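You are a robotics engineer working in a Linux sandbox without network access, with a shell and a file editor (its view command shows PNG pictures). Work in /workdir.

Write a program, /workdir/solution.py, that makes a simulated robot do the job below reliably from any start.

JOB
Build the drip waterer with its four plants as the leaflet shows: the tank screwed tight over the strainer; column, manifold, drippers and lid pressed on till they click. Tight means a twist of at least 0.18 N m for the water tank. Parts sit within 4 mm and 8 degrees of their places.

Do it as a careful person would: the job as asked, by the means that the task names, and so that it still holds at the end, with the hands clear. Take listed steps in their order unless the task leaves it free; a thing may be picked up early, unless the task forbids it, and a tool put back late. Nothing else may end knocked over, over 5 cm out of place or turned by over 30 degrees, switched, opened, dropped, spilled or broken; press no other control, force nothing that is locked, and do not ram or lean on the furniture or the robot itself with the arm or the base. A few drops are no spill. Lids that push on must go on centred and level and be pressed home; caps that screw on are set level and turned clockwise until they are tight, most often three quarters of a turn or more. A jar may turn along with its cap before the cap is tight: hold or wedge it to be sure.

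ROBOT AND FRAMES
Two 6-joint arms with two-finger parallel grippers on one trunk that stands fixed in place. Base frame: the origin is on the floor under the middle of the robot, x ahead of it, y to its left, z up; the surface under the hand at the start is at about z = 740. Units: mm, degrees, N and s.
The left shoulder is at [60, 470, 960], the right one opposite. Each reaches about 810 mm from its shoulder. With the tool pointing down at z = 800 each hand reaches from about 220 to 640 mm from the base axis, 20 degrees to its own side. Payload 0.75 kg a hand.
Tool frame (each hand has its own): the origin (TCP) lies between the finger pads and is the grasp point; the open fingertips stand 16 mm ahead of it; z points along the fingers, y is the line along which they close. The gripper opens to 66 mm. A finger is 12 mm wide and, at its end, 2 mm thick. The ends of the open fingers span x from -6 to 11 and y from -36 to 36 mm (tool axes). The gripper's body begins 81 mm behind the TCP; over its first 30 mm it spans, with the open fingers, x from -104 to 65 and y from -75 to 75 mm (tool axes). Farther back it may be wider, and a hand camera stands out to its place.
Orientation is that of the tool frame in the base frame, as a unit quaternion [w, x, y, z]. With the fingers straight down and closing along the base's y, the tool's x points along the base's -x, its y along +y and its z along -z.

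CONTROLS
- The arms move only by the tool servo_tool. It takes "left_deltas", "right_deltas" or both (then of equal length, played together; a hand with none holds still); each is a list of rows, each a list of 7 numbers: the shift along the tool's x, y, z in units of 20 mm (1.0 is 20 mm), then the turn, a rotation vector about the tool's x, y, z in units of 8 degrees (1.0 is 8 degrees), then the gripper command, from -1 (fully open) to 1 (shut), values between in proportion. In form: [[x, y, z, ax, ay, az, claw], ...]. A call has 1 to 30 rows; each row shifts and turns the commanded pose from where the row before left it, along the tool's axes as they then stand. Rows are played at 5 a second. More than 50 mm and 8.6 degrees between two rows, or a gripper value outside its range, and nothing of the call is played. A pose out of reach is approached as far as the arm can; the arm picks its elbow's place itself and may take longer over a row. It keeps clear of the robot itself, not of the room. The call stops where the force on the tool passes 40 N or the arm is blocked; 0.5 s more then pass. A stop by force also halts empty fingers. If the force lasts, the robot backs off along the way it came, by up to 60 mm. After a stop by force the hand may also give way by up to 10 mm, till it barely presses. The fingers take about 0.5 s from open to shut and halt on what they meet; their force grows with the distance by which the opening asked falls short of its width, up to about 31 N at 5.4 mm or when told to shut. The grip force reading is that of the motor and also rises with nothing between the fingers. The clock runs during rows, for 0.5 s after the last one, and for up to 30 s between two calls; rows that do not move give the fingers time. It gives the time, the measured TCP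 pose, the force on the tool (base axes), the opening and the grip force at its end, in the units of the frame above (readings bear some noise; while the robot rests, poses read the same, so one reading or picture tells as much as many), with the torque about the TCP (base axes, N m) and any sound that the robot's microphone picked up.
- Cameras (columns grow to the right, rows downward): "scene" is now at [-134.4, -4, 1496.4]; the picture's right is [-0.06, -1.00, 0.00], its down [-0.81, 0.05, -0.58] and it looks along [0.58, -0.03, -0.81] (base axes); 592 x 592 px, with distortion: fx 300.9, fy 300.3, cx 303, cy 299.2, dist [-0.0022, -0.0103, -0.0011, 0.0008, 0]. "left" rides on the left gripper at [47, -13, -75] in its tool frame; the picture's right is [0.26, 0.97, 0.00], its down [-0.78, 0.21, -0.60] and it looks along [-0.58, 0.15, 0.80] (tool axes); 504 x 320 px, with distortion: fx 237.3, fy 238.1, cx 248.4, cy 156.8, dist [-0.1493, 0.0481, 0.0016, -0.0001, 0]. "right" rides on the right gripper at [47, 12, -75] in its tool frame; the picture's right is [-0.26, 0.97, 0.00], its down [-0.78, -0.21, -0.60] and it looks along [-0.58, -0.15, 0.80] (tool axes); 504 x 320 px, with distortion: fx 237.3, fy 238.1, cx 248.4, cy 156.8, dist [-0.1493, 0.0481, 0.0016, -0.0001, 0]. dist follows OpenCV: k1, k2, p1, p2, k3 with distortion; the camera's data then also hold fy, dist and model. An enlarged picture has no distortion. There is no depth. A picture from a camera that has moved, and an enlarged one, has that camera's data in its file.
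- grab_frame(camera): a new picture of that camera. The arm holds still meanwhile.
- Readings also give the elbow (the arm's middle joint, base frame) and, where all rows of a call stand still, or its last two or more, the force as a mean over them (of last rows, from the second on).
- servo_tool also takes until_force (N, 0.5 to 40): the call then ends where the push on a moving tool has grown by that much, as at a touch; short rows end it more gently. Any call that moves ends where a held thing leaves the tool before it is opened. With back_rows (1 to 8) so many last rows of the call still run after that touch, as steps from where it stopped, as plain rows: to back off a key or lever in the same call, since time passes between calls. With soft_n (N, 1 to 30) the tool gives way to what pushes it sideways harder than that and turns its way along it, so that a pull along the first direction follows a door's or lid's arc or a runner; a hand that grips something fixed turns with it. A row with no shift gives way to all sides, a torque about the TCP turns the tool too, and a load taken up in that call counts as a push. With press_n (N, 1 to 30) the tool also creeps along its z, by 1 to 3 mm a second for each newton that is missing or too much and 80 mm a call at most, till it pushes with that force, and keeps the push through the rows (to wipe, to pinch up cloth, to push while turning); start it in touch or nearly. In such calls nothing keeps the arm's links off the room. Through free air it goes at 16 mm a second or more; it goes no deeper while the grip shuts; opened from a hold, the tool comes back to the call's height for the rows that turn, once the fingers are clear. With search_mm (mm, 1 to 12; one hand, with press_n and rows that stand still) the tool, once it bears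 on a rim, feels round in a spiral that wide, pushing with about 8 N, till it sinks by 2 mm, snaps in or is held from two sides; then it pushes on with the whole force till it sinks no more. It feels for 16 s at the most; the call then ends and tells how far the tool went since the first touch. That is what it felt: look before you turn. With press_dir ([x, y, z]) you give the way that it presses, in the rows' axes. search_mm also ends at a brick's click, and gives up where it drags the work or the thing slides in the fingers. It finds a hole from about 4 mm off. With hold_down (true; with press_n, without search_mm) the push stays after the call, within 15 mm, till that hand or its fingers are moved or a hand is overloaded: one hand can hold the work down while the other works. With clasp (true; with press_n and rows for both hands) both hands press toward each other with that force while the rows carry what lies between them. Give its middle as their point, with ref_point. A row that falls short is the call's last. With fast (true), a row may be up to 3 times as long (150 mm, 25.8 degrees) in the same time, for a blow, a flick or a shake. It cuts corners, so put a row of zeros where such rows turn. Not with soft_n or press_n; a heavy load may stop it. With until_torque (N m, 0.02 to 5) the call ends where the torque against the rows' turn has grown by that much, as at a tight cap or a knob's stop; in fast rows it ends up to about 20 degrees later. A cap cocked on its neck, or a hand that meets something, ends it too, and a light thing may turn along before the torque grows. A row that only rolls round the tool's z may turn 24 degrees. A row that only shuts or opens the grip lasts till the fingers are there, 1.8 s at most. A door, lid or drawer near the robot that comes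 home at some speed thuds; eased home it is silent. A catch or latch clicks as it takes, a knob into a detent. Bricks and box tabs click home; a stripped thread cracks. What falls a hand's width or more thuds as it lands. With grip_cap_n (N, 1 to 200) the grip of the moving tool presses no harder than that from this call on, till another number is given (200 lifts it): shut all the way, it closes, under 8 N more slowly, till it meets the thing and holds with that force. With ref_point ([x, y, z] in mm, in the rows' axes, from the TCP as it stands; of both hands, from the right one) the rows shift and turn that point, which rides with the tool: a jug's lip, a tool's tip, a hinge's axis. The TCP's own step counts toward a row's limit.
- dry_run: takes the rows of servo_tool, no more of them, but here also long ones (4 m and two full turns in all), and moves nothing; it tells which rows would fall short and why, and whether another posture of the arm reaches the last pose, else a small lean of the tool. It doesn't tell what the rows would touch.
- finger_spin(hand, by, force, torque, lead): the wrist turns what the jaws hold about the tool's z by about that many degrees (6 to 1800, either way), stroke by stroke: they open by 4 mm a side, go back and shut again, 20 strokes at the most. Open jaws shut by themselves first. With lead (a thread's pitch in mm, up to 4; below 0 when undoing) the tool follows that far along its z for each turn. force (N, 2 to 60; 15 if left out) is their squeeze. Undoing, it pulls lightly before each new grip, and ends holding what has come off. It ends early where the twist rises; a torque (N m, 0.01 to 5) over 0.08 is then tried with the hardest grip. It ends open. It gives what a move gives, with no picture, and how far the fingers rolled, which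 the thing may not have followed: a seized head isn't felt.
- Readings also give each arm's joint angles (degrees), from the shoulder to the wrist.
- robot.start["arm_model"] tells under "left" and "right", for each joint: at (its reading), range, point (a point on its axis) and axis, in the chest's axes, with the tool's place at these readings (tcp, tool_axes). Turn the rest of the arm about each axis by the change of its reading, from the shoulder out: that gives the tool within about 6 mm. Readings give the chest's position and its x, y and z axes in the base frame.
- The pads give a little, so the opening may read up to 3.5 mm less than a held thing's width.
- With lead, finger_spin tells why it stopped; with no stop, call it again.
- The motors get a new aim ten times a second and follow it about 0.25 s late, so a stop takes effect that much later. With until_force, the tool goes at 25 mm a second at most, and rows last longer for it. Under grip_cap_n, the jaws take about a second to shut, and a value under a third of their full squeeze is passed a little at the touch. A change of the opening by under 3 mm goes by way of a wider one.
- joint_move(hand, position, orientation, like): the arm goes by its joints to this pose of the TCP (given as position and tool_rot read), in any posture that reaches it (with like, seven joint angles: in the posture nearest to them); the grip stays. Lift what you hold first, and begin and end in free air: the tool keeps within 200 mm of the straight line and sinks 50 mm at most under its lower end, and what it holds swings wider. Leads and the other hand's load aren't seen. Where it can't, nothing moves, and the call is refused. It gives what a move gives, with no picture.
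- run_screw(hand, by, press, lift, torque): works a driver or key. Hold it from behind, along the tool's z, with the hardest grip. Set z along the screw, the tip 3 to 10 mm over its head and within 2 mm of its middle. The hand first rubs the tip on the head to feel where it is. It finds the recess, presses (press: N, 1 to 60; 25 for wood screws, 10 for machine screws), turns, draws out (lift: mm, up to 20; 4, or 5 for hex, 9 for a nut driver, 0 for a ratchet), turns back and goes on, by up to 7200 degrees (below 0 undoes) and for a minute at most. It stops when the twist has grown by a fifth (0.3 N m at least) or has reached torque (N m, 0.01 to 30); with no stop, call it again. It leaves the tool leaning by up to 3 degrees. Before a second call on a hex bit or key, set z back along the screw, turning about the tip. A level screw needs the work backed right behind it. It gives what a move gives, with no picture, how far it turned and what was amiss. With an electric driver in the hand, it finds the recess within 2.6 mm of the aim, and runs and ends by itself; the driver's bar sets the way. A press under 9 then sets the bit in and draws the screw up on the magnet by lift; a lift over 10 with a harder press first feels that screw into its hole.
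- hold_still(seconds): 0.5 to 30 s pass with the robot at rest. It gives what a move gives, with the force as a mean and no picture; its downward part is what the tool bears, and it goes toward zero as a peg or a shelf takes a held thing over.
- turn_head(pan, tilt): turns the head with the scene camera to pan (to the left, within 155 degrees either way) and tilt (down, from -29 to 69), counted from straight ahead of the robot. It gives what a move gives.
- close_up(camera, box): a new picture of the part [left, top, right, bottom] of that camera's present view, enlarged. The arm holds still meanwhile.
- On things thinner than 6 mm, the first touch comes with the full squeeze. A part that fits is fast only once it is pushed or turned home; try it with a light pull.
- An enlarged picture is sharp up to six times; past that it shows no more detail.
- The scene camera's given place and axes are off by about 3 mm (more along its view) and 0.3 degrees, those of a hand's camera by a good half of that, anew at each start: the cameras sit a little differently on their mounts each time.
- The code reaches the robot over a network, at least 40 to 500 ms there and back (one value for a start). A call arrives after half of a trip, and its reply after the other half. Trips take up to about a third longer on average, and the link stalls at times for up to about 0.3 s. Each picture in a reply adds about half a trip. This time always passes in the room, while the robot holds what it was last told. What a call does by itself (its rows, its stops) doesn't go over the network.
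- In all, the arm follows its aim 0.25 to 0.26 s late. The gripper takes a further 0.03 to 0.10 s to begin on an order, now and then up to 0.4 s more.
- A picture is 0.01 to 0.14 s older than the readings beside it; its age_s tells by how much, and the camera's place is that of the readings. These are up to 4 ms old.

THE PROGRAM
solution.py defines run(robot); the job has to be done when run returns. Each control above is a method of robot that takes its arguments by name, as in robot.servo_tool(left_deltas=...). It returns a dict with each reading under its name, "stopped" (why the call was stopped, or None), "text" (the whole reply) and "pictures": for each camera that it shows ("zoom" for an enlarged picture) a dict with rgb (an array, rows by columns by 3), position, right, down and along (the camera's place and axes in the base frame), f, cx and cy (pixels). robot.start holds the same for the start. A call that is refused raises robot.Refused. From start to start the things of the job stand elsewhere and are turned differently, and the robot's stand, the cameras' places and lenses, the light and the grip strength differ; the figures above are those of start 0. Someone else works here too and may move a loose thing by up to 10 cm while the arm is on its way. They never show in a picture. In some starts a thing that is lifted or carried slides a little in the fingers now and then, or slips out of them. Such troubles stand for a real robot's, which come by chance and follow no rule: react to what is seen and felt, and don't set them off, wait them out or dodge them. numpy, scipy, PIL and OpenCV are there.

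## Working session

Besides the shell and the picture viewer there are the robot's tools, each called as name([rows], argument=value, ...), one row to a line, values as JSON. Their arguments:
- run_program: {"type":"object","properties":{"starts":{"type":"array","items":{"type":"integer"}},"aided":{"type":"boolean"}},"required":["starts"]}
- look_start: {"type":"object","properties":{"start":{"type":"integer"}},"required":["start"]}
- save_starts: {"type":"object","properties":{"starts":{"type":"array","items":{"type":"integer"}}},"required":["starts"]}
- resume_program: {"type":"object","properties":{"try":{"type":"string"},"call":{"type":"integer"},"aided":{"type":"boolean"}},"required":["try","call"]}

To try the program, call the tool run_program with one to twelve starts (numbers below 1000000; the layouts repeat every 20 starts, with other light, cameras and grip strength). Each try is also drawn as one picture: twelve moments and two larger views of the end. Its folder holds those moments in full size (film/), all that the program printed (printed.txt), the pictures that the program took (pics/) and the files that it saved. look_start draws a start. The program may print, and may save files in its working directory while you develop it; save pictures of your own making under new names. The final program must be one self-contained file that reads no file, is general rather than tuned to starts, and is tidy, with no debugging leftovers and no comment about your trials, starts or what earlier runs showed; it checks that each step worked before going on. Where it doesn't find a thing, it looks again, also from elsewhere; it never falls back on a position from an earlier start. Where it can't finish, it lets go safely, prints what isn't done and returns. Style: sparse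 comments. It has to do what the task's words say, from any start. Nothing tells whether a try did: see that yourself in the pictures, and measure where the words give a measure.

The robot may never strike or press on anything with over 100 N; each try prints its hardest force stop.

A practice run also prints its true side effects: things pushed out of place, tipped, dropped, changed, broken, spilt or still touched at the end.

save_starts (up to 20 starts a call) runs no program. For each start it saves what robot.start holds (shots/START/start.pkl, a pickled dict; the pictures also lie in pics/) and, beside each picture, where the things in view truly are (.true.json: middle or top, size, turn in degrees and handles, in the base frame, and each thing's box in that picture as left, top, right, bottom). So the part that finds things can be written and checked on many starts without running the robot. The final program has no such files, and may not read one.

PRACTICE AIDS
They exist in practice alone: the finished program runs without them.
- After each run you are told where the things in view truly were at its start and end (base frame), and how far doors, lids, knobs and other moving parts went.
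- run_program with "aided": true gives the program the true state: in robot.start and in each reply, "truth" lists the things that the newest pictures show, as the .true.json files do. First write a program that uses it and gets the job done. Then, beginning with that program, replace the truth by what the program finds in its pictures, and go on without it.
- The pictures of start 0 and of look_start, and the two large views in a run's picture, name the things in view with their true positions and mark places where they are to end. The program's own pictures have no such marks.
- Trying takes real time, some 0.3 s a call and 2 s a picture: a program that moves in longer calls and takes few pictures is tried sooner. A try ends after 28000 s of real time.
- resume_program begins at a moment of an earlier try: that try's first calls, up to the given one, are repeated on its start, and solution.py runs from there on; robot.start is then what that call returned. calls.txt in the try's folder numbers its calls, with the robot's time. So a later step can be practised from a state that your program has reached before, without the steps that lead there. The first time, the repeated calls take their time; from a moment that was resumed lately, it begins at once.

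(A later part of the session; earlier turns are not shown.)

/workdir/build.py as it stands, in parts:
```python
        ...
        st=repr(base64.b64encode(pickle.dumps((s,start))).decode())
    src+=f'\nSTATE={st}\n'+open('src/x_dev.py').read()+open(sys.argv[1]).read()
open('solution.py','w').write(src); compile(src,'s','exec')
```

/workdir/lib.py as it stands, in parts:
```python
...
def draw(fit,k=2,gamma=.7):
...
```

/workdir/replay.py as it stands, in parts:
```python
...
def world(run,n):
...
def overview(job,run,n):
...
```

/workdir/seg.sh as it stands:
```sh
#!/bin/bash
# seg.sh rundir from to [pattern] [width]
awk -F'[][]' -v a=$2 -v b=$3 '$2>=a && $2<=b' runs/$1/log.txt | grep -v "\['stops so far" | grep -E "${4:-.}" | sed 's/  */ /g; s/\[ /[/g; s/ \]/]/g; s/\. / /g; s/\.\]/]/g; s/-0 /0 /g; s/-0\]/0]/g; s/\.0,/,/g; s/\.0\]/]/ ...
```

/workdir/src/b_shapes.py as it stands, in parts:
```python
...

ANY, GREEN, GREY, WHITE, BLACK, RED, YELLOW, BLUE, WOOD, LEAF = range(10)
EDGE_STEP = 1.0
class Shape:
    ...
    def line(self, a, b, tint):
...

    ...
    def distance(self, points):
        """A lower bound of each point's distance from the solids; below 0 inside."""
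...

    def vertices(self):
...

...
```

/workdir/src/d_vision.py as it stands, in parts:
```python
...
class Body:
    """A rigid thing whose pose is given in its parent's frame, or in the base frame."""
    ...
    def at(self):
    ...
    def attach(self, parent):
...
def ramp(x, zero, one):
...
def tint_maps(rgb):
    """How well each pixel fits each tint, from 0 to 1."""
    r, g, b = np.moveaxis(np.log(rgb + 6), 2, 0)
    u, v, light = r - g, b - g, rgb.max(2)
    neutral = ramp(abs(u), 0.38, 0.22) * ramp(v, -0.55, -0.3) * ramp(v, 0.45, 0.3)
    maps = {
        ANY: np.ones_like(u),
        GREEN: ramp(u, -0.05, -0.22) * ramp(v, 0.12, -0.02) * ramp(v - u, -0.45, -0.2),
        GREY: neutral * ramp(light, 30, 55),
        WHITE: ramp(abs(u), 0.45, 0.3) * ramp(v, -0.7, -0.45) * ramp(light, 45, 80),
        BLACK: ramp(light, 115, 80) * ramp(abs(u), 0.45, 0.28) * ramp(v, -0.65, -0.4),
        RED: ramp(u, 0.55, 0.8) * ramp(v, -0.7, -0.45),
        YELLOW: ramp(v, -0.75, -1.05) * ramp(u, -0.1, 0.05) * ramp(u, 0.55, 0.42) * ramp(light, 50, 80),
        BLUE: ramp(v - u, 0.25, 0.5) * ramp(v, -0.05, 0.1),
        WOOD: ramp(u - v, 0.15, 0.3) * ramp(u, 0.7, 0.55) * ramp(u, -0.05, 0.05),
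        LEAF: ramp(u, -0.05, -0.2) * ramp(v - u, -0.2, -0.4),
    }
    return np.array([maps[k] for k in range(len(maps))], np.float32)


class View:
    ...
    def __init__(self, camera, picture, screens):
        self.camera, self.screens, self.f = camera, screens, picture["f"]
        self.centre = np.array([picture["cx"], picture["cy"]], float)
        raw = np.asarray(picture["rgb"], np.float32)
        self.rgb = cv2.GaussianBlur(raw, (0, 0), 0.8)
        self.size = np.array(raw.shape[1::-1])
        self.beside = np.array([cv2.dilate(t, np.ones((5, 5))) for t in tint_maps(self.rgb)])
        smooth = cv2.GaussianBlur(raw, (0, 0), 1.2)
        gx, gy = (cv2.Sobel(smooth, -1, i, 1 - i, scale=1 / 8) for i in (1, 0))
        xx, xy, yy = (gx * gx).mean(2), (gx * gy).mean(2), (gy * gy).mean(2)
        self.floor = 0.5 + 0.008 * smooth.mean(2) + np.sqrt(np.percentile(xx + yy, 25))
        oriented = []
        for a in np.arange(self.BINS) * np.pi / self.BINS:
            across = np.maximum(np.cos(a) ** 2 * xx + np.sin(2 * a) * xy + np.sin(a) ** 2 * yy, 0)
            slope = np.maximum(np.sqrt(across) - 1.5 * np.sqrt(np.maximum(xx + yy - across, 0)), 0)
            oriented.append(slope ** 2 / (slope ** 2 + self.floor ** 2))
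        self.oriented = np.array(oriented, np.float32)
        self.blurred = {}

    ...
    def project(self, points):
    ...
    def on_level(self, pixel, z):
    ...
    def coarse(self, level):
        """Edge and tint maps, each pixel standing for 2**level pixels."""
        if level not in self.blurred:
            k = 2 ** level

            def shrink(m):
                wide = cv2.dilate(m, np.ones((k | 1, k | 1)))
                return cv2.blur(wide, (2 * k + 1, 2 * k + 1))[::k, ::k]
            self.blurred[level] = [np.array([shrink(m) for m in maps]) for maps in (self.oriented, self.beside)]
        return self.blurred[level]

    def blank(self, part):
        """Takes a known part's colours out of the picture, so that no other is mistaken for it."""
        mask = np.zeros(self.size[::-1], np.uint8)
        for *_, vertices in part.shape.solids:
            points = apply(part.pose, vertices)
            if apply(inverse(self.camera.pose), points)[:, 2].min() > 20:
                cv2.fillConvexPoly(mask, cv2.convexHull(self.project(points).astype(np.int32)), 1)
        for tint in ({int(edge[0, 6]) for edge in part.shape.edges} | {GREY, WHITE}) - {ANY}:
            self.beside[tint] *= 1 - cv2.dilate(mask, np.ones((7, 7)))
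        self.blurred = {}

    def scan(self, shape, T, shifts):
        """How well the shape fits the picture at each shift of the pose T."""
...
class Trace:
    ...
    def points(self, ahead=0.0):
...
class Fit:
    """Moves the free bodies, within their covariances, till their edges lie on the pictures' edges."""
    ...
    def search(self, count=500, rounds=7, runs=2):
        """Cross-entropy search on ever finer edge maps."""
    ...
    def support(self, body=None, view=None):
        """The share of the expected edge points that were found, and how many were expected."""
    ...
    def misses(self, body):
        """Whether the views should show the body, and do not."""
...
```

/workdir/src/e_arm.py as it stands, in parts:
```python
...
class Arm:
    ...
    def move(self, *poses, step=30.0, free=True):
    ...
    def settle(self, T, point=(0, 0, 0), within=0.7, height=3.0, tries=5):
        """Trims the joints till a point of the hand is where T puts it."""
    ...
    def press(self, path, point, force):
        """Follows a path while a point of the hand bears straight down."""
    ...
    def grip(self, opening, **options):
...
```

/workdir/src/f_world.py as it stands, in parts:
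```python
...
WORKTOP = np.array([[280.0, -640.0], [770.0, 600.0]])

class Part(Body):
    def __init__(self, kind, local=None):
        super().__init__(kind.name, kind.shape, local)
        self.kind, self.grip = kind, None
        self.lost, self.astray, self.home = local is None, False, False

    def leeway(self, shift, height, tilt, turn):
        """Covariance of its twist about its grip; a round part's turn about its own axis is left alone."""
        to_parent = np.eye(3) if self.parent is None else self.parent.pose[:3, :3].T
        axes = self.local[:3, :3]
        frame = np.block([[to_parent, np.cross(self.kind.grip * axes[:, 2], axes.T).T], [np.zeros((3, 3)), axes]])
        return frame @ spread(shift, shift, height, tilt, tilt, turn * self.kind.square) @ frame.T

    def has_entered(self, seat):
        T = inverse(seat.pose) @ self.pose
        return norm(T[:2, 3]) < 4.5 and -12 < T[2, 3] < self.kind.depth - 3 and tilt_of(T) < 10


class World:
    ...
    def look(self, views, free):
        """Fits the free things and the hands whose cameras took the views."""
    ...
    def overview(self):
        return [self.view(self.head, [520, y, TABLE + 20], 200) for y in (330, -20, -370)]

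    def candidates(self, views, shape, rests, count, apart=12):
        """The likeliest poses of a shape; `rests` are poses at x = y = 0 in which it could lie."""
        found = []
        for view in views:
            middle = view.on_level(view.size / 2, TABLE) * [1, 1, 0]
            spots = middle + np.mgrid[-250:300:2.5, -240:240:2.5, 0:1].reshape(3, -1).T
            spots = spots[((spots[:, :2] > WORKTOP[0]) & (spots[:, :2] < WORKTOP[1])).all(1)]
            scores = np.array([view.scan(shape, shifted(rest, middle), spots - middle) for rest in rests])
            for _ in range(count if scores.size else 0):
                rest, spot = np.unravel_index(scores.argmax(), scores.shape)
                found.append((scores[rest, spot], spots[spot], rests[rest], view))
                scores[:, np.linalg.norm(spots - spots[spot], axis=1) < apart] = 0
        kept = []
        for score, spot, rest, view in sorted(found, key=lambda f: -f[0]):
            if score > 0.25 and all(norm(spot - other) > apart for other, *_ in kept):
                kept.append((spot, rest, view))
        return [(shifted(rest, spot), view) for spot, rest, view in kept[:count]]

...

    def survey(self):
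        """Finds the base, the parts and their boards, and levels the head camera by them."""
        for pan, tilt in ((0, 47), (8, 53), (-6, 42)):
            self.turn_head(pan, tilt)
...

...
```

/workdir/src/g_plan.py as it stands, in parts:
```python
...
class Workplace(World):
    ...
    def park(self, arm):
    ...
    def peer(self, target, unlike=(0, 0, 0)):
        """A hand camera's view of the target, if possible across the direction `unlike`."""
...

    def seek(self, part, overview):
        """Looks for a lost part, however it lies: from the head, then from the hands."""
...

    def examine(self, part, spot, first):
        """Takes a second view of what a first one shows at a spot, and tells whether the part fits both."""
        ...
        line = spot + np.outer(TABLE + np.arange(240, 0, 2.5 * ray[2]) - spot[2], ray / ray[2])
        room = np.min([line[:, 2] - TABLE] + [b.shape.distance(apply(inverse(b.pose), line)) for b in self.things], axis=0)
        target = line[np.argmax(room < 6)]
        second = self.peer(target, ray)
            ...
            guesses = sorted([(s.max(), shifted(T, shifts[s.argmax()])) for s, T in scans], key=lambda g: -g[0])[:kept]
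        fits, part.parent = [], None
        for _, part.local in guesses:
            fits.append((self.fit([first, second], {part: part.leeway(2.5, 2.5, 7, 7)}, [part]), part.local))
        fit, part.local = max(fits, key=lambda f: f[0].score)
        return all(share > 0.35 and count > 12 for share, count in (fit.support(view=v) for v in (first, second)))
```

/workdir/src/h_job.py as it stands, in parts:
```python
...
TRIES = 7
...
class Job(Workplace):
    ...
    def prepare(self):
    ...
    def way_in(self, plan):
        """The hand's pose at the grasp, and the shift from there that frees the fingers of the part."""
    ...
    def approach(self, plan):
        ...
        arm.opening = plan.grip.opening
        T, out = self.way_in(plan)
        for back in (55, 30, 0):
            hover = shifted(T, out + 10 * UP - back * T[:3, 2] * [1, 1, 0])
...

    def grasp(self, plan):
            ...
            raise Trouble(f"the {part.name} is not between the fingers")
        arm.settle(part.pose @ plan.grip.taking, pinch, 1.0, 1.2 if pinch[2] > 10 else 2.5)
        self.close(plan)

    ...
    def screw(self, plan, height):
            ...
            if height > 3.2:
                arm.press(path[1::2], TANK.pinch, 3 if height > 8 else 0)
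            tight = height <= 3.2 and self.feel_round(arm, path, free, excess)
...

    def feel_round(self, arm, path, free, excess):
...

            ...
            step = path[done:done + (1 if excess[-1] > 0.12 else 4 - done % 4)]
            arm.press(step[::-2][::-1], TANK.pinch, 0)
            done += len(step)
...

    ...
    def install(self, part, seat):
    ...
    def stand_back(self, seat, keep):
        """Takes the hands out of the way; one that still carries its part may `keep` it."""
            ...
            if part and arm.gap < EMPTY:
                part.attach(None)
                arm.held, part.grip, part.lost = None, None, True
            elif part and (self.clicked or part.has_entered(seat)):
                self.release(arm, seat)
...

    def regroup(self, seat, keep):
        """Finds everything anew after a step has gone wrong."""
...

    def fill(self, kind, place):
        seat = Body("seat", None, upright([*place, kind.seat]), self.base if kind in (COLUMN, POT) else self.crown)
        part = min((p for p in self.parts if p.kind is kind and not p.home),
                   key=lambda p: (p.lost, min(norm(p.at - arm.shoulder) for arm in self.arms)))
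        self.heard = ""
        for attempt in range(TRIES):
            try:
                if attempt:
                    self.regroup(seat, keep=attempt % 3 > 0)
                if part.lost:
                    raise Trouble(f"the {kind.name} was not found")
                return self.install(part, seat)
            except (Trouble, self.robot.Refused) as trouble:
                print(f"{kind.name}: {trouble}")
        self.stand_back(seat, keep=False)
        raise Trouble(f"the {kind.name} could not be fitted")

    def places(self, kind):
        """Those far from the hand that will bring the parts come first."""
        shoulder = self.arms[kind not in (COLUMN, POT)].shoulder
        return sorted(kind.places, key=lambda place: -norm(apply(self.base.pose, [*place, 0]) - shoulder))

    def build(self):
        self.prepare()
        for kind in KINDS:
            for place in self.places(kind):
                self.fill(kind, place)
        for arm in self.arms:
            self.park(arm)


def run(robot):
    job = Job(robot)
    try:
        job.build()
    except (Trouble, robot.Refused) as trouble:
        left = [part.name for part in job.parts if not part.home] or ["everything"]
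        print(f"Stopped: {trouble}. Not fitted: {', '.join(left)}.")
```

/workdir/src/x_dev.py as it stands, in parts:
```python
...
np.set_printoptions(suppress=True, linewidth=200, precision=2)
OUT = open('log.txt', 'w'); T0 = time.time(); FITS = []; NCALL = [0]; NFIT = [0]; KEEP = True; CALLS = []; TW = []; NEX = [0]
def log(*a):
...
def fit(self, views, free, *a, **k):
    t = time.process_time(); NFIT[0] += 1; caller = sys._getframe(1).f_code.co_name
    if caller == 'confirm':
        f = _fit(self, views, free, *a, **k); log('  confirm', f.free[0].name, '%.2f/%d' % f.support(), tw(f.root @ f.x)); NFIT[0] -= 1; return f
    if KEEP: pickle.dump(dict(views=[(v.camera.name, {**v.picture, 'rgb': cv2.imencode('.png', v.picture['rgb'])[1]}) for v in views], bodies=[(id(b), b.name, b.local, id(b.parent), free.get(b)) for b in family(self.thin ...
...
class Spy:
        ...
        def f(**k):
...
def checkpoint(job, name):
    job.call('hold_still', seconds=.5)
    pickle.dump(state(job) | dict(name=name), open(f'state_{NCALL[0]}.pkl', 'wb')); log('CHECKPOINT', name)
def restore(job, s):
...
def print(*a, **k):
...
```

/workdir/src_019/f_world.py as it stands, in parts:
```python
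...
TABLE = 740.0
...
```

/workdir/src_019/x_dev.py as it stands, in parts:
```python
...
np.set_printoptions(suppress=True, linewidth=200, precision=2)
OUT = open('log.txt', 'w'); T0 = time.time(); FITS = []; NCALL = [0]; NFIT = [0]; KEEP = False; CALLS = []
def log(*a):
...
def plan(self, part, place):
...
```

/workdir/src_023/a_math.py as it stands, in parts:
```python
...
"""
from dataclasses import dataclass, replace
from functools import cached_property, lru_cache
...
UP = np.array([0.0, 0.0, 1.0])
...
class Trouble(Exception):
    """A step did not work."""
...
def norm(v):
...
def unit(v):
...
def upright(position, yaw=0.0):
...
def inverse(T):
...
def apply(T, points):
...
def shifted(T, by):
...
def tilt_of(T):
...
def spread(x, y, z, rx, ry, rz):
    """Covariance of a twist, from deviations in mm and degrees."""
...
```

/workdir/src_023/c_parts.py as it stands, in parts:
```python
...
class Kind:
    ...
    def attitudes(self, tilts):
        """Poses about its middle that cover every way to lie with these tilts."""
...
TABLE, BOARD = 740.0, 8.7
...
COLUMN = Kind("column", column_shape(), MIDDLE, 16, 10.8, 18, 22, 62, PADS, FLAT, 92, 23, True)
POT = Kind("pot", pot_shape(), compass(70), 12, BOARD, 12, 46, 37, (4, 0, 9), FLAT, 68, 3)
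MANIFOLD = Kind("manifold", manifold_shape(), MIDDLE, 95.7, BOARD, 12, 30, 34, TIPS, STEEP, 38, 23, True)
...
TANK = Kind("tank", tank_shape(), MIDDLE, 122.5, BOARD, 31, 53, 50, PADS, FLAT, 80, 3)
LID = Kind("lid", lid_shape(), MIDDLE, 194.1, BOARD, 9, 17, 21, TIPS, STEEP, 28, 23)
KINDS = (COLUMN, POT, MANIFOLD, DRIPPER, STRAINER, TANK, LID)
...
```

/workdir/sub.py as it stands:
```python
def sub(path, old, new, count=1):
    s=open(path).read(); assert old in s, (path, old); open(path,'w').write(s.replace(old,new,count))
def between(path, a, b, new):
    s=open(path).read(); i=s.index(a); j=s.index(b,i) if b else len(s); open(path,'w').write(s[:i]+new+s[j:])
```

```bash
cd /workdir && python - <<'EOF'
from sub import *
sub('src/h_job.py','arm.press(path[1::2], TANK.pinch, 3 if height > 8 else 0)','arm.press(path[1::2], TANK.pinch, TANK.push)')
sub('src/h_job.py','arm.press(step[::-2][::-1], TANK.pinch, 0)','arm.press(step[::-2][::-1], TANK.pinch, TANK.push)')
# vision
sub('src/d_vision.py','''        self.oriented = np.array(oriented, np.float32)
        self.blurred = {}''','''        self.oriented = np.array(oriented, np.float32)
        self.unclaimed, self.blurred = self.beside.copy(), {}''')
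sub('src/d_vision.py','for maps in (self.oriented, self.beside)]','for maps in (self.oriented, self.unclaimed)]')
sub('src/d_vision.py','self.beside[tint] *= 1 - cv2.dilate(mask, np.ones((7, 7)))','self.unclaimed[tint] *= 1 - cv2.dilate(mask, np.ones((7, 7)))')
sub('src/d_vision.py','''"""Takes a known part's colours out of the picture, so''','''"""Takes a known part's colours out of the searches, so''')
sub('src/d_vision.py','''        LEAF: ramp(u, -0.05, -0.2) * ramp(v - u, -0.2, -0.4),
''','')
sub('src/b_shapes.py','WOOD, LEAF = range(10)','WOOD = range(9)')
sub('src/f_world.py','[520, y, TABLE + 20], 200)','[495, y, TABLE + 20], 200)')
between('src/f_world.py','    def candidates','    def survey','''    def candidates(self, views, shape, rests, count, apart):
        """The likeliest poses of a shape; `rests` are poses at x = y = 0 in which it could lie."""
        found = []
        for view in views:
            middle = view.on_level(view.size / 2, TABLE) * [1, 1, 0]
            spots = middle + np.mgrid[-250:300:2.5, -240:240:2.5, 0:1].reshape(3, -1).T
            spots = spots[((spots[:, :2] > WORKTOP[0]) & (spots[:, :2] < WORKTOP[1])).all(1)]
            scores = np.array([view.scan(shape, shifted(rest, middle), spots - middle) for rest in rests])
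            for _ in range(count if scores.size else 0):
                rest, spot = np.unravel_index(scores.argmax(), scores.shape)
                found.append((scores[rest, spot], spots[spot], shifted(rests[rest], spots[spot]), view))
                scores[:, np.linalg.norm(spots - spots[spot], axis=1) < apart] = 0
        return best_apart(found, 0.25, apart)[:count]

    def detect(self, views, shape, height, count, square, yaw=0):
        """Poses of up to `count` things of this shape that stand on the table or a board."""
        reach = np.linalg.norm(shape.vertices()[:, :2], axis=1).max()
        yaws = yaw + np.arange(-45, 45, 6 if reach > 40 else 18) if square else [0]
        found = []
        for T, view in self.candidates(views, shape, [upright(UP * (TABLE + height), a) for a in yaws], count + 2, 12):
            body = Body("", shape, T)
            fit = Fit([(view, [body])], {body: spread(2, 2, 0, 0, 0, 5 * square)}, search=square)
            found.append((fit.support()[0], body.at, body.pose))
        return [T for T, in best_apart(found, 0.3, 1.8 * reach)[:count]]

''')
sub('src/f_world.py','''class Part(Body):''','''def best_apart(found, least, apart):
    """Of rows of score, spot and more, the `more` of the best ones that lie apart."""
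    kept = []
    for score, spot, *more in sorted(found, key=lambda row: -row[0]):
        if score > least and all(norm(spot - other) > apart for other, _ in kept):
            kept.append((spot, more))
    return [more for _, more in kept]


class Part(Body):''')
between('src/g_plan.py','    def seek','    def examine','''    def sightings(self, kind, views):
        """The spots at which the views most likely show an unknown part, each with its view."""
        rests = [shifted(T, UP * (TABLE + BOARD - apply(T, kind.shape.vertices())[:, 2].min()))
                 for T in kind.attitudes([0] if kind in (MANIFOLD, LID) else [0, 90])]
        for view, known in product(views, self.known):
            view.blank(known)
        found = []
        for T, view in self.candidates(views, kind.shape, rests, 8, 30):
            guess, middle = Part(kind, T), apply(T, UP * kind.top / 2)
            share, count = self.fit([view], {guess: guess.leeway(2, 2, 6, 6)}, [guess]).support()
            found.append((share * count / (count + 10), middle, middle, view))
        return best_apart(found, 0.1, 30)[:2]

    def seek(self, part, overview):
        """Looks for a lost part, however it lies: from the head, then from the hands."""
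        last = np.r_[part.at[:2].clip(*WORKTOP), TABLE]
        targets = [last] + [self.base.at + [40, y, 0] for y in (80, -80)] + [board.at for board in self.boards]
        for views in chain([overview], ([self.peer(target + 30 * UP)] for target in targets)):
            if any(self.examine(part, spot, view) for spot, view in self.sightings(part.kind, views)):
                part.lost, part.astray = False, True
                return
        part.local = upright(last)

    def room(self, points):
        """Each point's distance from the table and all that is known to be on it."""
        return np.min([points[:, 2] - TABLE] + [b.shape.distance(apply(inverse(b.pose), points)) for b in self.things], 0)

''')
sub('src/g_plan.py','''        room = np.min([line[:, 2] - TABLE] + [b.shape.distance(apply(inverse(b.pose), line)) for b in self.things], axis=0)
''','''        room = self.room(line)
''')
between('src/g_plan.py','        fits, part.parent = [], None',None,'''        fits, part.parent = [], None
        for _, part.local in guesses:
            fit = self.fit([first, second], {part: part.leeway(2.5, 2.5, 7, 7)}, [part])
            seen = all(share > 0.45 and count > 12 for share, count in (fit.support(view=v) for v in (first, second)))
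            corners = apply(part.pose, kind.shape.vertices())
            if seen and corners[:, 2].min() > TABLE - 7 and self.room(corners).min() < 7:
                fits.append((fit.score, part.local))
        _, part.local = max(fits, key=lambda f: f[0], default=guesses[0])
        return bool(fits)


''')
sub('src/g_plan.py','''        last = np.r_[part.at[:2].clip(*WORKTOP), TABLE]
''','''        part.attach(None)
        last = np.r_[part.at[:2].clip(*WORKTOP), TABLE]
''')
sub('src/g_plan.py','fits, part.parent = [], None','fits = []')
EOF
cat > t14.py <<'EOF'
from replay import *
import re
for run in sys.argv[1:]:
    n=None
    for l in open(f'runs/{run}/log.txt'):
        if 'CHECKPOINT' in l: n=int(l[1:l.index(']')]) if 'trouble' in l else None
        if ' SEEK ' in l and n:
            name=l.split()[3]
            j=world(run,n); V=overview(j,run,n)
            if not any(a.held for a in j.arms): n=None; continue
            for a in j.arms:
                if a.held: a.held.attach(None); a.held.lost=True; a.held.grip=None; a.held=None
            t=time.time(); s=j.sightings([k for k in KINDS if k.name==name][0],V)
            print(run,n,name,[x.round() for x,v in s],f'{time.time()-t:.0f}s',re.search(r'mid \[.*?\]',l).group(0)); n=None
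EOF
export OMP_NUM_THREADS=1; (python t14.py 023_start15 023_start16 022_start9 022_start10 > a.txt 2>&1 &) ; python t14.py 023_start11 023_start13 023_start14 023_start17; sleep 5; cat a.txt
```

```text
023_start11 382 dripper [array([ 421., -283.,  770.]), array([ 451., -298.,  756.])] 3s mid [ 417.2 -281.7  772. ]
023_start11 731 lid [] 0s mid [522.7  98.4 857.4]
023_start13 134 pot [array([ 756., -269.,  772.]), array([757., 148., 772.])] 29s mid [777.5  33.2 765.5]
023_start13 320 dripper [array([739., 100., 756.]), array([719., -45., 756.])] 4s mid [622.8 -77.1 735.3]
023_start13 599 tank [array([ 429., -137.,  776.]), array([ 374., -187.,  776.])] 7s mid [ 437.7 -140.5  766.3]
023_start13 865 lid [array([ 482., -162.,  763.])] 0s mid [ 489.8 -164.3  753.1]
023_start14 148 pot [array([591., 336., 783.]), array([757., 164., 772.])] 25s mid [590.6 334.4 783. ]
023_start14 277 dripper [array([ 545., -257.,  756.]), array([ 510., -247.,  770.])] 3s mid [ 544.4 -255.5  756.7]
023_start14 373 dripper [array([ 597., -297.,  756.]), array([415.,   7., 756.])] 3s mid [ 596.1 -297.2  756.9]
023_start14 561 tank [array([ 592., -138.,  776.]), array([ 530., -126.,  776.])] 7s mid [ 600.8 -139.4  766.3]
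023_start14 851 lid [array([ 465., -186.,  763.])] 0s mid [ 465.7 -185.7  762.3]
023_start17 85 pot [array([758., 189., 772.]), array([704., 172., 772.])] 25s mid [446.  354.4 771.2]
023_start17 146 pot [array([481., 257., 783.]), array([758., 189., 772.])] 25s mid [479.6 257.1 783.3]
023_start17 248 pot [array([427., 109., 772.]), array([758., 189., 772.])] 26s mid [433.8 110.2 762.8]
023_start17 309 manifold [array([ 574., -392.,  768.]), array([424.,  -3., 768.])] 3s mid [ 573.2 -392.8  767.4]
023_start17 766 lid [array([ 522., -254.,  763.])] 0s mid [ 521.2 -253.6  762.3]
```

```bash
cd /workdir && cat a.txt; cat > t15.py <<'EOF'
from replay import *
run,n,name=sys.argv[1],int(sys.argv[2]),sys.argv[3]
j=world(run,n); V=overview(j,run,n)
for a in j.arms:
    if a.held: a.held.attach(None); a.held.lost=True; a.held.grip=None; a.held=None
_f=j.fit; ims=[]
def fit(views,free,*a):
    g=list(free)[0]; m=apply(g.pose,UP*g.kind.top/2).round(); s=views[0].scan(g.shape,g.pose,np.zeros((1,3)))
    f=_f(views,free,*a); print(m,s,'%.2f/%d'%f.support(),round(tilt_of(g.pose)))
    c=(views[0].project(m)*2).astype(int); im=np.pad(draw(f)[0],((90,90),(90,90),(0,0))); ims.append(im[c[1]:c[1]+180,c[0]:c[0]+180]); return f
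j.fit=fit
j.sightings([k for k in KINDS if k.name==name][0],V)
cv2.imwrite('v/a.jpg',np.concatenate([i for i in ims if i.shape[:2]==(180,180)],1)[:,:,::-1])
EOF
python t15.py 023_start17 85 pot
```

```text
[448. 352. 772.] [0.77] 0.54/112 87
[432. -13. 783.] [0.74] 0.45/120 5
[744.  69. 772.] [0.7] 0.38/88 89
[704. 172. 772.] [0.71] 0.63/110 90
[758. 189. 772.] [0.58] 0.66/86 91
[746. 469. 772.] [0.6] 0.41/112 92
[441. 254. 783.] [0.62] 0.31/123 3
[499. -81. 783.] [0.61] 0.42/102 2
```

View /workdir/v/a.jpg

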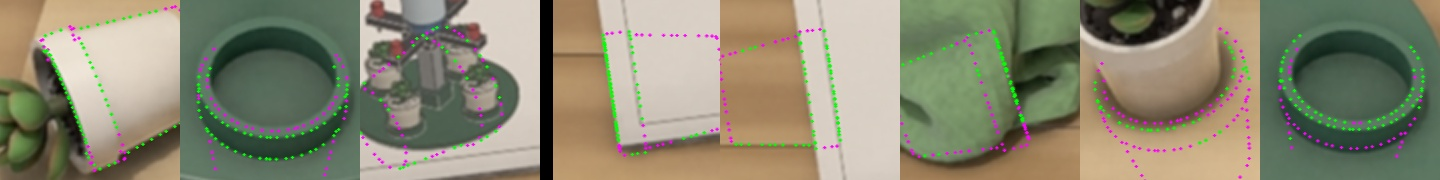

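```bash
cd /workdir && python - <<'EOF'
from sub import *
sub('src/b_shapes.py','WOOD = range(9)','WOOD, LEAF = range(10)')
sub('src/d_vision.py','''ramp(u, -0.05, 0.05),
''','''ramp(u, -0.05, 0.05),
        LEAF: ramp(u, -0.05, -0.2) * ramp(v - u, -0.2, -0.4),
''')
sub('src/d_vision.py','''    def blank(self, part):''','''    def shows(self, tint, point):
        tints = self.coarse(3)[1][tint]
        col, row = np.clip(np.rint(self.project(point) / 8), 0, np.array(tints.shape[::-1]) - 1).astype(int)
        return tints[row, col]

    def blank(self, part):''')
sub('src/g_plan.py','''kind.attitudes([0] if kind in (MANIFOLD, LID) else [0, 90])]
        for view, known''','''kind.attitudes({MANIFOLD: [0], LID: [0, 135], POT: [0, 80]}.get(kind, [0, 90]))]
        for view, known''')
sub('src/g_plan.py','''            found.append((share * count / (count + 10), middle, middle, view))''','''            if kind is POT:
                share *= 0.5 + 0.5 * view.shows(LEAF, apply(guess.pose, UP * 56))
            found.append((share * count / (count + 10), middle, middle, view))''')
# give-up path
between('src/h_job.py','    def fill','    def places','''    def fill(self, kind, place):
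        seat = Body("seat", None, upright([*place, kind.seat]), self.base if kind in (COLUMN, POT) else self.crown)
        part = min((p for p in self.parts if p.kind is kind and not p.home),
                   key=lambda p: (p.lost, min(norm(p.at - arm.shoulder) for arm in self.arms)))
        self.heard = ""
        for attempt in range(TRIES):
            with self.trying(kind.name):
                if attempt:
                    self.regroup(seat, keep=attempt % 3 > 0)
                if part.lost:
                    raise Trouble(f"the {kind.name} was not found")
                return self.install(part, seat)
        self.finish(seat)
        raise Trouble(f"the {kind.name} could not be fitted")

    def finish(self, seat):
        for _ in range(3):
            with self.trying("standing back"):
                return self.stand_back(seat, keep=False)

    @contextmanager
    def trying(self, step):
        try:
            yield
        except (Trouble, ValueError, self.robot.Refused) as trouble:
            print(f"{step}: {trouble}")

''')
sub('src/h_job.py','''                self.fill(kind, place)
        for arm in self.arms:
            self.park(arm)
''','''                self.fill(kind, place)
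        self.finish(self.base)
''')
sub('src/a_math.py','from dataclasses','from contextlib import contextmanager\nfrom dataclasses')
EOF
export OMP_NUM_THREADS=1; pkill -f t14.py; (python -u t14.py 023_start15 023_start16 > a.txt 2>&1 &) ; python t14.py 023_start17 022_start9 022_start10 023_start13; sleep 20; cat a.txt
```

```text
023_start17 85 pot [array([446., 354., 772.]), array([511., 204., 772.])] 28s mid [446.  354.4 771.2]
023_start17 146 pot [array([481., 257., 783.]), array([451., 247., 783.])] 26s mid [479.6 257.1 783.3]
023_start17 248 pot [array([427., 109., 772.]), array([511., 204., 772.])] 26s mid [433.8 110.2 762.8]
023_start17 309 manifold [array([ 574., -392.,  768.]), array([424.,  -3., 768.])] 3s mid [ 573.2 -392.8  767.4]
023_start17 766 lid [array([ 522., -254.,  763.]), array([ 509., -227.,  767.])] 3s mid [ 521.2 -253.6  762.3]
022_start9 47 column [array([553., 114., 760.]), array([733., -51., 795.])] 19s mid [562.3 114.1 750.9]
022_start9 127 manifold [array([ 567., -277.,  768.]), array([ 537., -272.,  768.])] 3s mid [ 543.1 -270.3  792.9]
022_start9 186 dripper [array([ 400., -357.,  770.]), array([ 430., -380.,  756.])] 3s mid [ 397.6 -356.4  772. ]
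022_start10 47 column [array([554., 108., 760.]), array([724.,  50., 795.])] 43s mid [561.  110.3 751. ]
022_start10 130 manifold [array([ 509., -187.,  768.]), array([ 489., -160.,  768.])] 3s mid [ 514.6 -189.3  759.9]
022_start10 200 dripper [array([ 382., -390.,  770.]), array([409.,  10., 756.])] 4s mid [ 379.7 -389.1  772.1]
023_start13 134 pot [array([769., 145., 772.]), array([622., -17., 772.])] 28s mid [777.5  33.2 765.5]
023_start13 320 dripper [array([739., 100., 756.]), array([719., -45., 756.])] 4s mid [622.8 -77.1 735.3]
023_start13 599 tank [array([ 429., -137.,  776.]), array([ 374., -187.,  776.])] 7s mid [ 437.7 -140.5  766.3]
023_start13 865 lid [array([ 482., -162.,  763.]), array([ 452., -157.,  767.])] 3s mid [ 489.8 -164.3  753.1]
023_start15 148 pot [array([553., 295., 783.]), array([523., 283., 783.])] 28s mid [731.5  99.9 768. ]
023_start15 251 pot [array([553., 295., 783.]), array([593., 268., 783.])] 20s mid [552.6 293.8 783.7]
023_start15 287 pot [array([598., 265., 783.]), array([443.,  64., 772.])] 27s mid [596.9 265.5 783.4]
023_start15 379 dripper [array([ 452., -341.,  756.]), array([396.,  29., 756.])] 3s mid [ 449.3 -338.8  758.6]
023_start15 437 dripper [array([ 414., -336.,  770.]), array([ 447., -353.,  756.])] 3s mid [ 413.1 -332.2  772.9]
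023_start15 542 dripper [array([396.,  29., 756.]), array([393.,  -1., 756.])] 3s mid [ 631.4 -400.5  768.3]
023_start15 893 tank [array([ 496., -146.,  776.]), array([ 421., -151.,  776.])] 7s mid [ 500.7 -147.6  767.4]
023_start15 1167 lid [array([ 512., -243.,  763.]), array([ 479., -233.,  767.])] 3s mid [ 512.8 -243.8  762.2]
023_start16 85 pot [array([491., 108., 783.]), array([751., 511., 772.])] 28s mid [ 637.2 -347.   792.3]
023_start16 272 pot [array([491., 108., 783.]), array([496., 269., 772.])] 30s mid [451.1 -24.4 752.6]
023_start16 512 dripper [array([ 423., -347.,  756.]), array([ 406., -322.,  770.])] 4s mid [ 419.8 -345.7  757.9]
023_start16 1272 lid [] 3s mid [521.8 -27.8 978. ]
023_start16 1299 lid [] 3s mid [521.8 -27.8 978. ]
023_start16 1324 lid [] 3s mid [521.8 -27.8 978. ]
023_start16 1349 lid [] 3s mid [521.8 -27.8 978. ]
023_start16 1374 lid [] 3s mid [521.8 -27.8 978. ]
023_start16 1399 lid [] 3s mid [521.8 -27.8 978. ]
```

```bash
cd /workdir && ./seg.sh 024_start18 168 179 '' 220; ./seg.sh 024_start22 138 145 '' 220; ./seg.sh 023_start11 119 125 '' 200; ./seg.sh 023_start13 219 225 '' 200
```

```text
[168] mv l 10 [454.1 -8.5 853.3] err [1.4 -0.4 1][-0.1 -0.2 0.2] q [59 40 81 -53 29 72] F [4 -9 -5] gap 59.8
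[171] FIT27 0.7s left:0.71 right:0.77 scene:0.64 | pot[0.4 0.1 0.4][-0.1 0.2 0](0.86/52,0.85/101,0.97/13) base[0.2 0.1 0][0 0 0.2](0.76/282,0.78/400,0.72/348) left hand[-0.5 0.2 -0.1][0 0.1 0] right hand[0.5 0 0.5][0 0.1
[171] INSPECT pot [0.3 0.3 0.4][-0.2 0.1 0] inhand crown [0 0 0][0 0 0] t 356.6
[172] CHECKPOINT pot
[172] PLAN pot left w46 c0.6 [560 268 795] head 15 lean 45 q [35 38 100 -77 32 111] cost 0.3 -> [523 60 798] head -15 lean 45 q [50 46 82 -64 26 85] cost 0.2 3.1s wall 362
[173] mv l 16 [521.2 257.8 862] err [-1.5 0.2 2.1][0 0.1 0] q [39 26 106 -67 37 103] F [4 -3 0] gap 59.8
[174] mv r 5 [376.4 -68.2 889] err [-0.1 -0.5 0.7][-0.2 -0.1 0.1] q [53 18 107 -7 22 14] F [-4 -7 -2] gap 65.9
[176] FIT28 0.2s left:0.86 scene:0.68 | pot[-0.1 -0.3 0][0 0 0](0.77/102,0.96/4) left hand[0 -0.3 0.1][0 0 0]
[177] mv l 11 [559.7 268.9 801.4] err [-0.5 1.5 0.5][0.1 0.1 0.3] q [35 37 100 -76 33 110] F [-4 4 1] gap 59.8
[178] mv l 3 [558.3 266.9 793.5] err [-1.9 -0.5 -1.4][0.2 0.3 -0.1] q [35 38 100 -77 32 111] F [-3 2 0] gap 59.8
[179] FIT29 0.1s left:0.38 | pot[1.5 3.8 0.2][0 0 0](0.18/147) left hand[0 -0.6 -0.1][0.1 -0.1 0]
[179] TROUBLE pot: the pot is not between the fingers
[140] FIT22 0.6s left:0.67 right:0.64 scene:0.77 | pot[1 -0.6 0.4][-0.1 -0.4 0](0.28/7,0.90/95,0.80/101) base[-0.8 0.5 0][0 0 -0.2](0.00/0,0.64/287,0.81/922) left hand[-0.5 -0.4 0][0.1 0.1 0.1] right hand[-0.5 0.5 -0.2][
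[140] INSPECT pot [1.1 -0.4 0.4][0 -0.4 0] inhand crown [0 0 0][0 0 0] t 246.9
[141] CHECKPOINT pot
[141] PLAN pot left w46 c0.6 [569 356 795] head 25 lean 45 q [24 38 101 -77 34 117] cost 0.4 -> [452 -4 798] head -74 lean 45 q [43 47 79 62 27 -80] cost 0.3 2.8s wall 284
[142] mv l 26 [535.7 337.3 860.3] err [2.3 -1.9 0.4][-0.2 -0.2 -0.2] q [28 26 107 -67 39 108] F [2 -2 -1] gap 60.2
[143] mv r 8 [345.9 -103.8 860.2] err [1.3 1.4 0.5][0.1 -0.2 0] q [52 13 121 -4 11 13] F [2 2 0] gap 65.9
[145] FIT23 0.2s left:0.26 scene:0.69 | pot[-0.2 -0.2 0][0 0 0](0.03/99,0.01/34) left hand[0.2 -0.3 0.2][0 0 0]
[145] TROUBLE pot: the pot or a part beside it is not where it was
[120] FIT18 0.7s left:0.74 right:0.82 scene:0.62 | pot[-0.3 -0.1 0.4][0 0 0](0.85/19,0.92/101,0.00/0) base[0.6 0.6 0][0 0 -0.5](0.88/87,0.81/493,0.62/87) left hand[0.7 -0.1 -0.2][0.1 -0.2 0] right han
[120] INSPECT pot [0.1 -0.3 0.4][0 0 0] inhand crown [0 0 0][0 0 0] t 234.4
[121] CHECKPOINT pot
[121] PLAN pot left w46 c3.7 [428 269 794] head 40 lean 60 q [53 39 111 -69 66 147] cost 1.0 -> [598 -8 797] head -71 lean 60 q [33 66 50 76 33 -92] cost 2.7 3.4s wall 276
[122] mv l 20 [391.1 239.2 857.3] err [0 0.5 -1.4][0 -0.1 -0.1] q [60 30 111 -61 73 140] F [-1 4 0] gap 60.4
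[123] mv r 9 [476.3 -91.6 859.5] err [-0.6 -0.6 -0.8][0 0 -0.1] q [44 31 92 -8 27 4] F [-7 -5 -2] gap 66.0
[125] FIT19 0.3s left:0.59 scene:0.93 | pot[-12.7 -0.1 -0.3][0 -0.1 0](0.20/74,0.00/0) left hand[0.4 -0.1 -0.1][0 0.1 -0.1]
[125] TROUBLE pot: the pot or a part beside it is not where it was
[220] FIT55 0.9s left:0.66 right:0.77 scene:0.70 | pot[0.6 -0.8 0.3][0 -0.1 0](0.82/36,0.82/100,0.89/147) base[0.3 0 0][0 0 0](0.75/189,0.76/412,0.73/517) left hand[0 0.2 0][0 0 0] right hand[0.3 0 0.
[220] INSPECT pot [0.1 -1 0.3][-0.1 -0.1 0] inhand crown [0 0 0][0 0 0] t 472.0
[221] CHECKPOINT pot
[221] PLAN pot left w46 c0.6 [580 267 795] head -55 lean 45 q [11 41 94 71 32 -103] cost 0.3 -> [519 55 798] head -65 lean 45 q [36 47 81 59 25 -80] cost 0.3 3.1s wall 618
[222] mv l 19 [558.7 299 859.7] err [1.2 0.3 -0.2][0 -0.1 -0.3] q [8 29 101 63 37 -97] F [5 0 0] gap 59.7
[223] mv r 7 [402 -52.6 869.8] err [-0.1 -1.6 -0.1][-0.3 0.3 0] q [51 27 96 -5 26 2] F [-1 -3 0] gap 65.9
[225] FIT56 0.4s left:0.53 scene:0.51 | pot[-0.4 -5.8 0.1][0 0 0](0.06/99,0.03/179) left hand[0 -0.3 0.2][0.1 0 0]
[225] TROUBLE pot: the pot or a part beside it is not where it was
```

```bash
cd /workdir && python - <<'EOF'
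from sub import *
between('src/h_job.py','''        T, out = self.way_in(plan)
        arm.move(shifted(T, out), shifted(T, 6''','''        arm.settle(part.pose @ plan.grip.taking''','''        _, out = self.way_in(plan)
        for shifts, step in (([out, out - 14 * unit(out)], 12), ([0], 4)):
            arm.move(*[shifted(part.pose @ plan.grip.taking, shift) for shift in shifts], step=step)
            part.lost = self.look([self.view(arm.camera)], {part: part.leeway(*doubt / 2)}).misses(part)
            if part.lost:
                raise Trouble(f"the {part.name} is not at the fingers")
''')
between('src/h_job.py','    def build',None,'''    def build(self):
        self.prepare()
        for kind in KINDS:
            for place in self.places(kind):
                self.fill(kind, place)
                if self.heard.count("pop") > self.heard.count("snap"):
                    print(f"Not done: a part clicked out again while the {kind.name} was fitted.")
        self.finish(self.base)


def run(robot):
    job = Job(robot)
    with job.trying("Stopped"):
        job.build()
    left = [kind.name for kind in KINDS if sum(p.home for p in job.parts if p.kind is kind) < len(kind.places)]
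    print("Not fitted: " + ", ".join(left) if left else "All parts are fitted.")
''')
sub('src/x_dev.py',"if caller == 'confirm':","if caller in ('confirm', 'sightings'):")
sub('src/x_dev.py',"log('  confirm', f.free[0].name","log('  ' + caller, f.free[0].at.round(), f.free[0].name")
sub('src/x_dev.py',"KEEP = True","KEEP = False")
EOF
cat > rep.sh <<'EOF'
#!/bin/bash
# rep.sh NNN : short report on each start of a run
for d in runs/$1_start*; do r=$(basename $d); echo "== $r"; ./lg.sh $r 'pop|TROUBLE|END|thud|crack|Error|SEEK|ASIDE' 150 | sed 's/\[(.*//'; ./lg.sh $r FEEL 200 | tail -2 | sed 's/.*FEEL [A-Za-z]*//' | tr -d '\n' | tail -c 90; ./lg.sh $r 'INSPECT lid' 160 | tail -1 | sed 's/.*crown/ crown/'; done
EOF
chmod +x rep.sh; python build.py m9.py; df -h /workdir | tail -1; du -sh runs
```

```text
/dev/vda        252G  5.2G   77G   7% /
3.8G	runs
```

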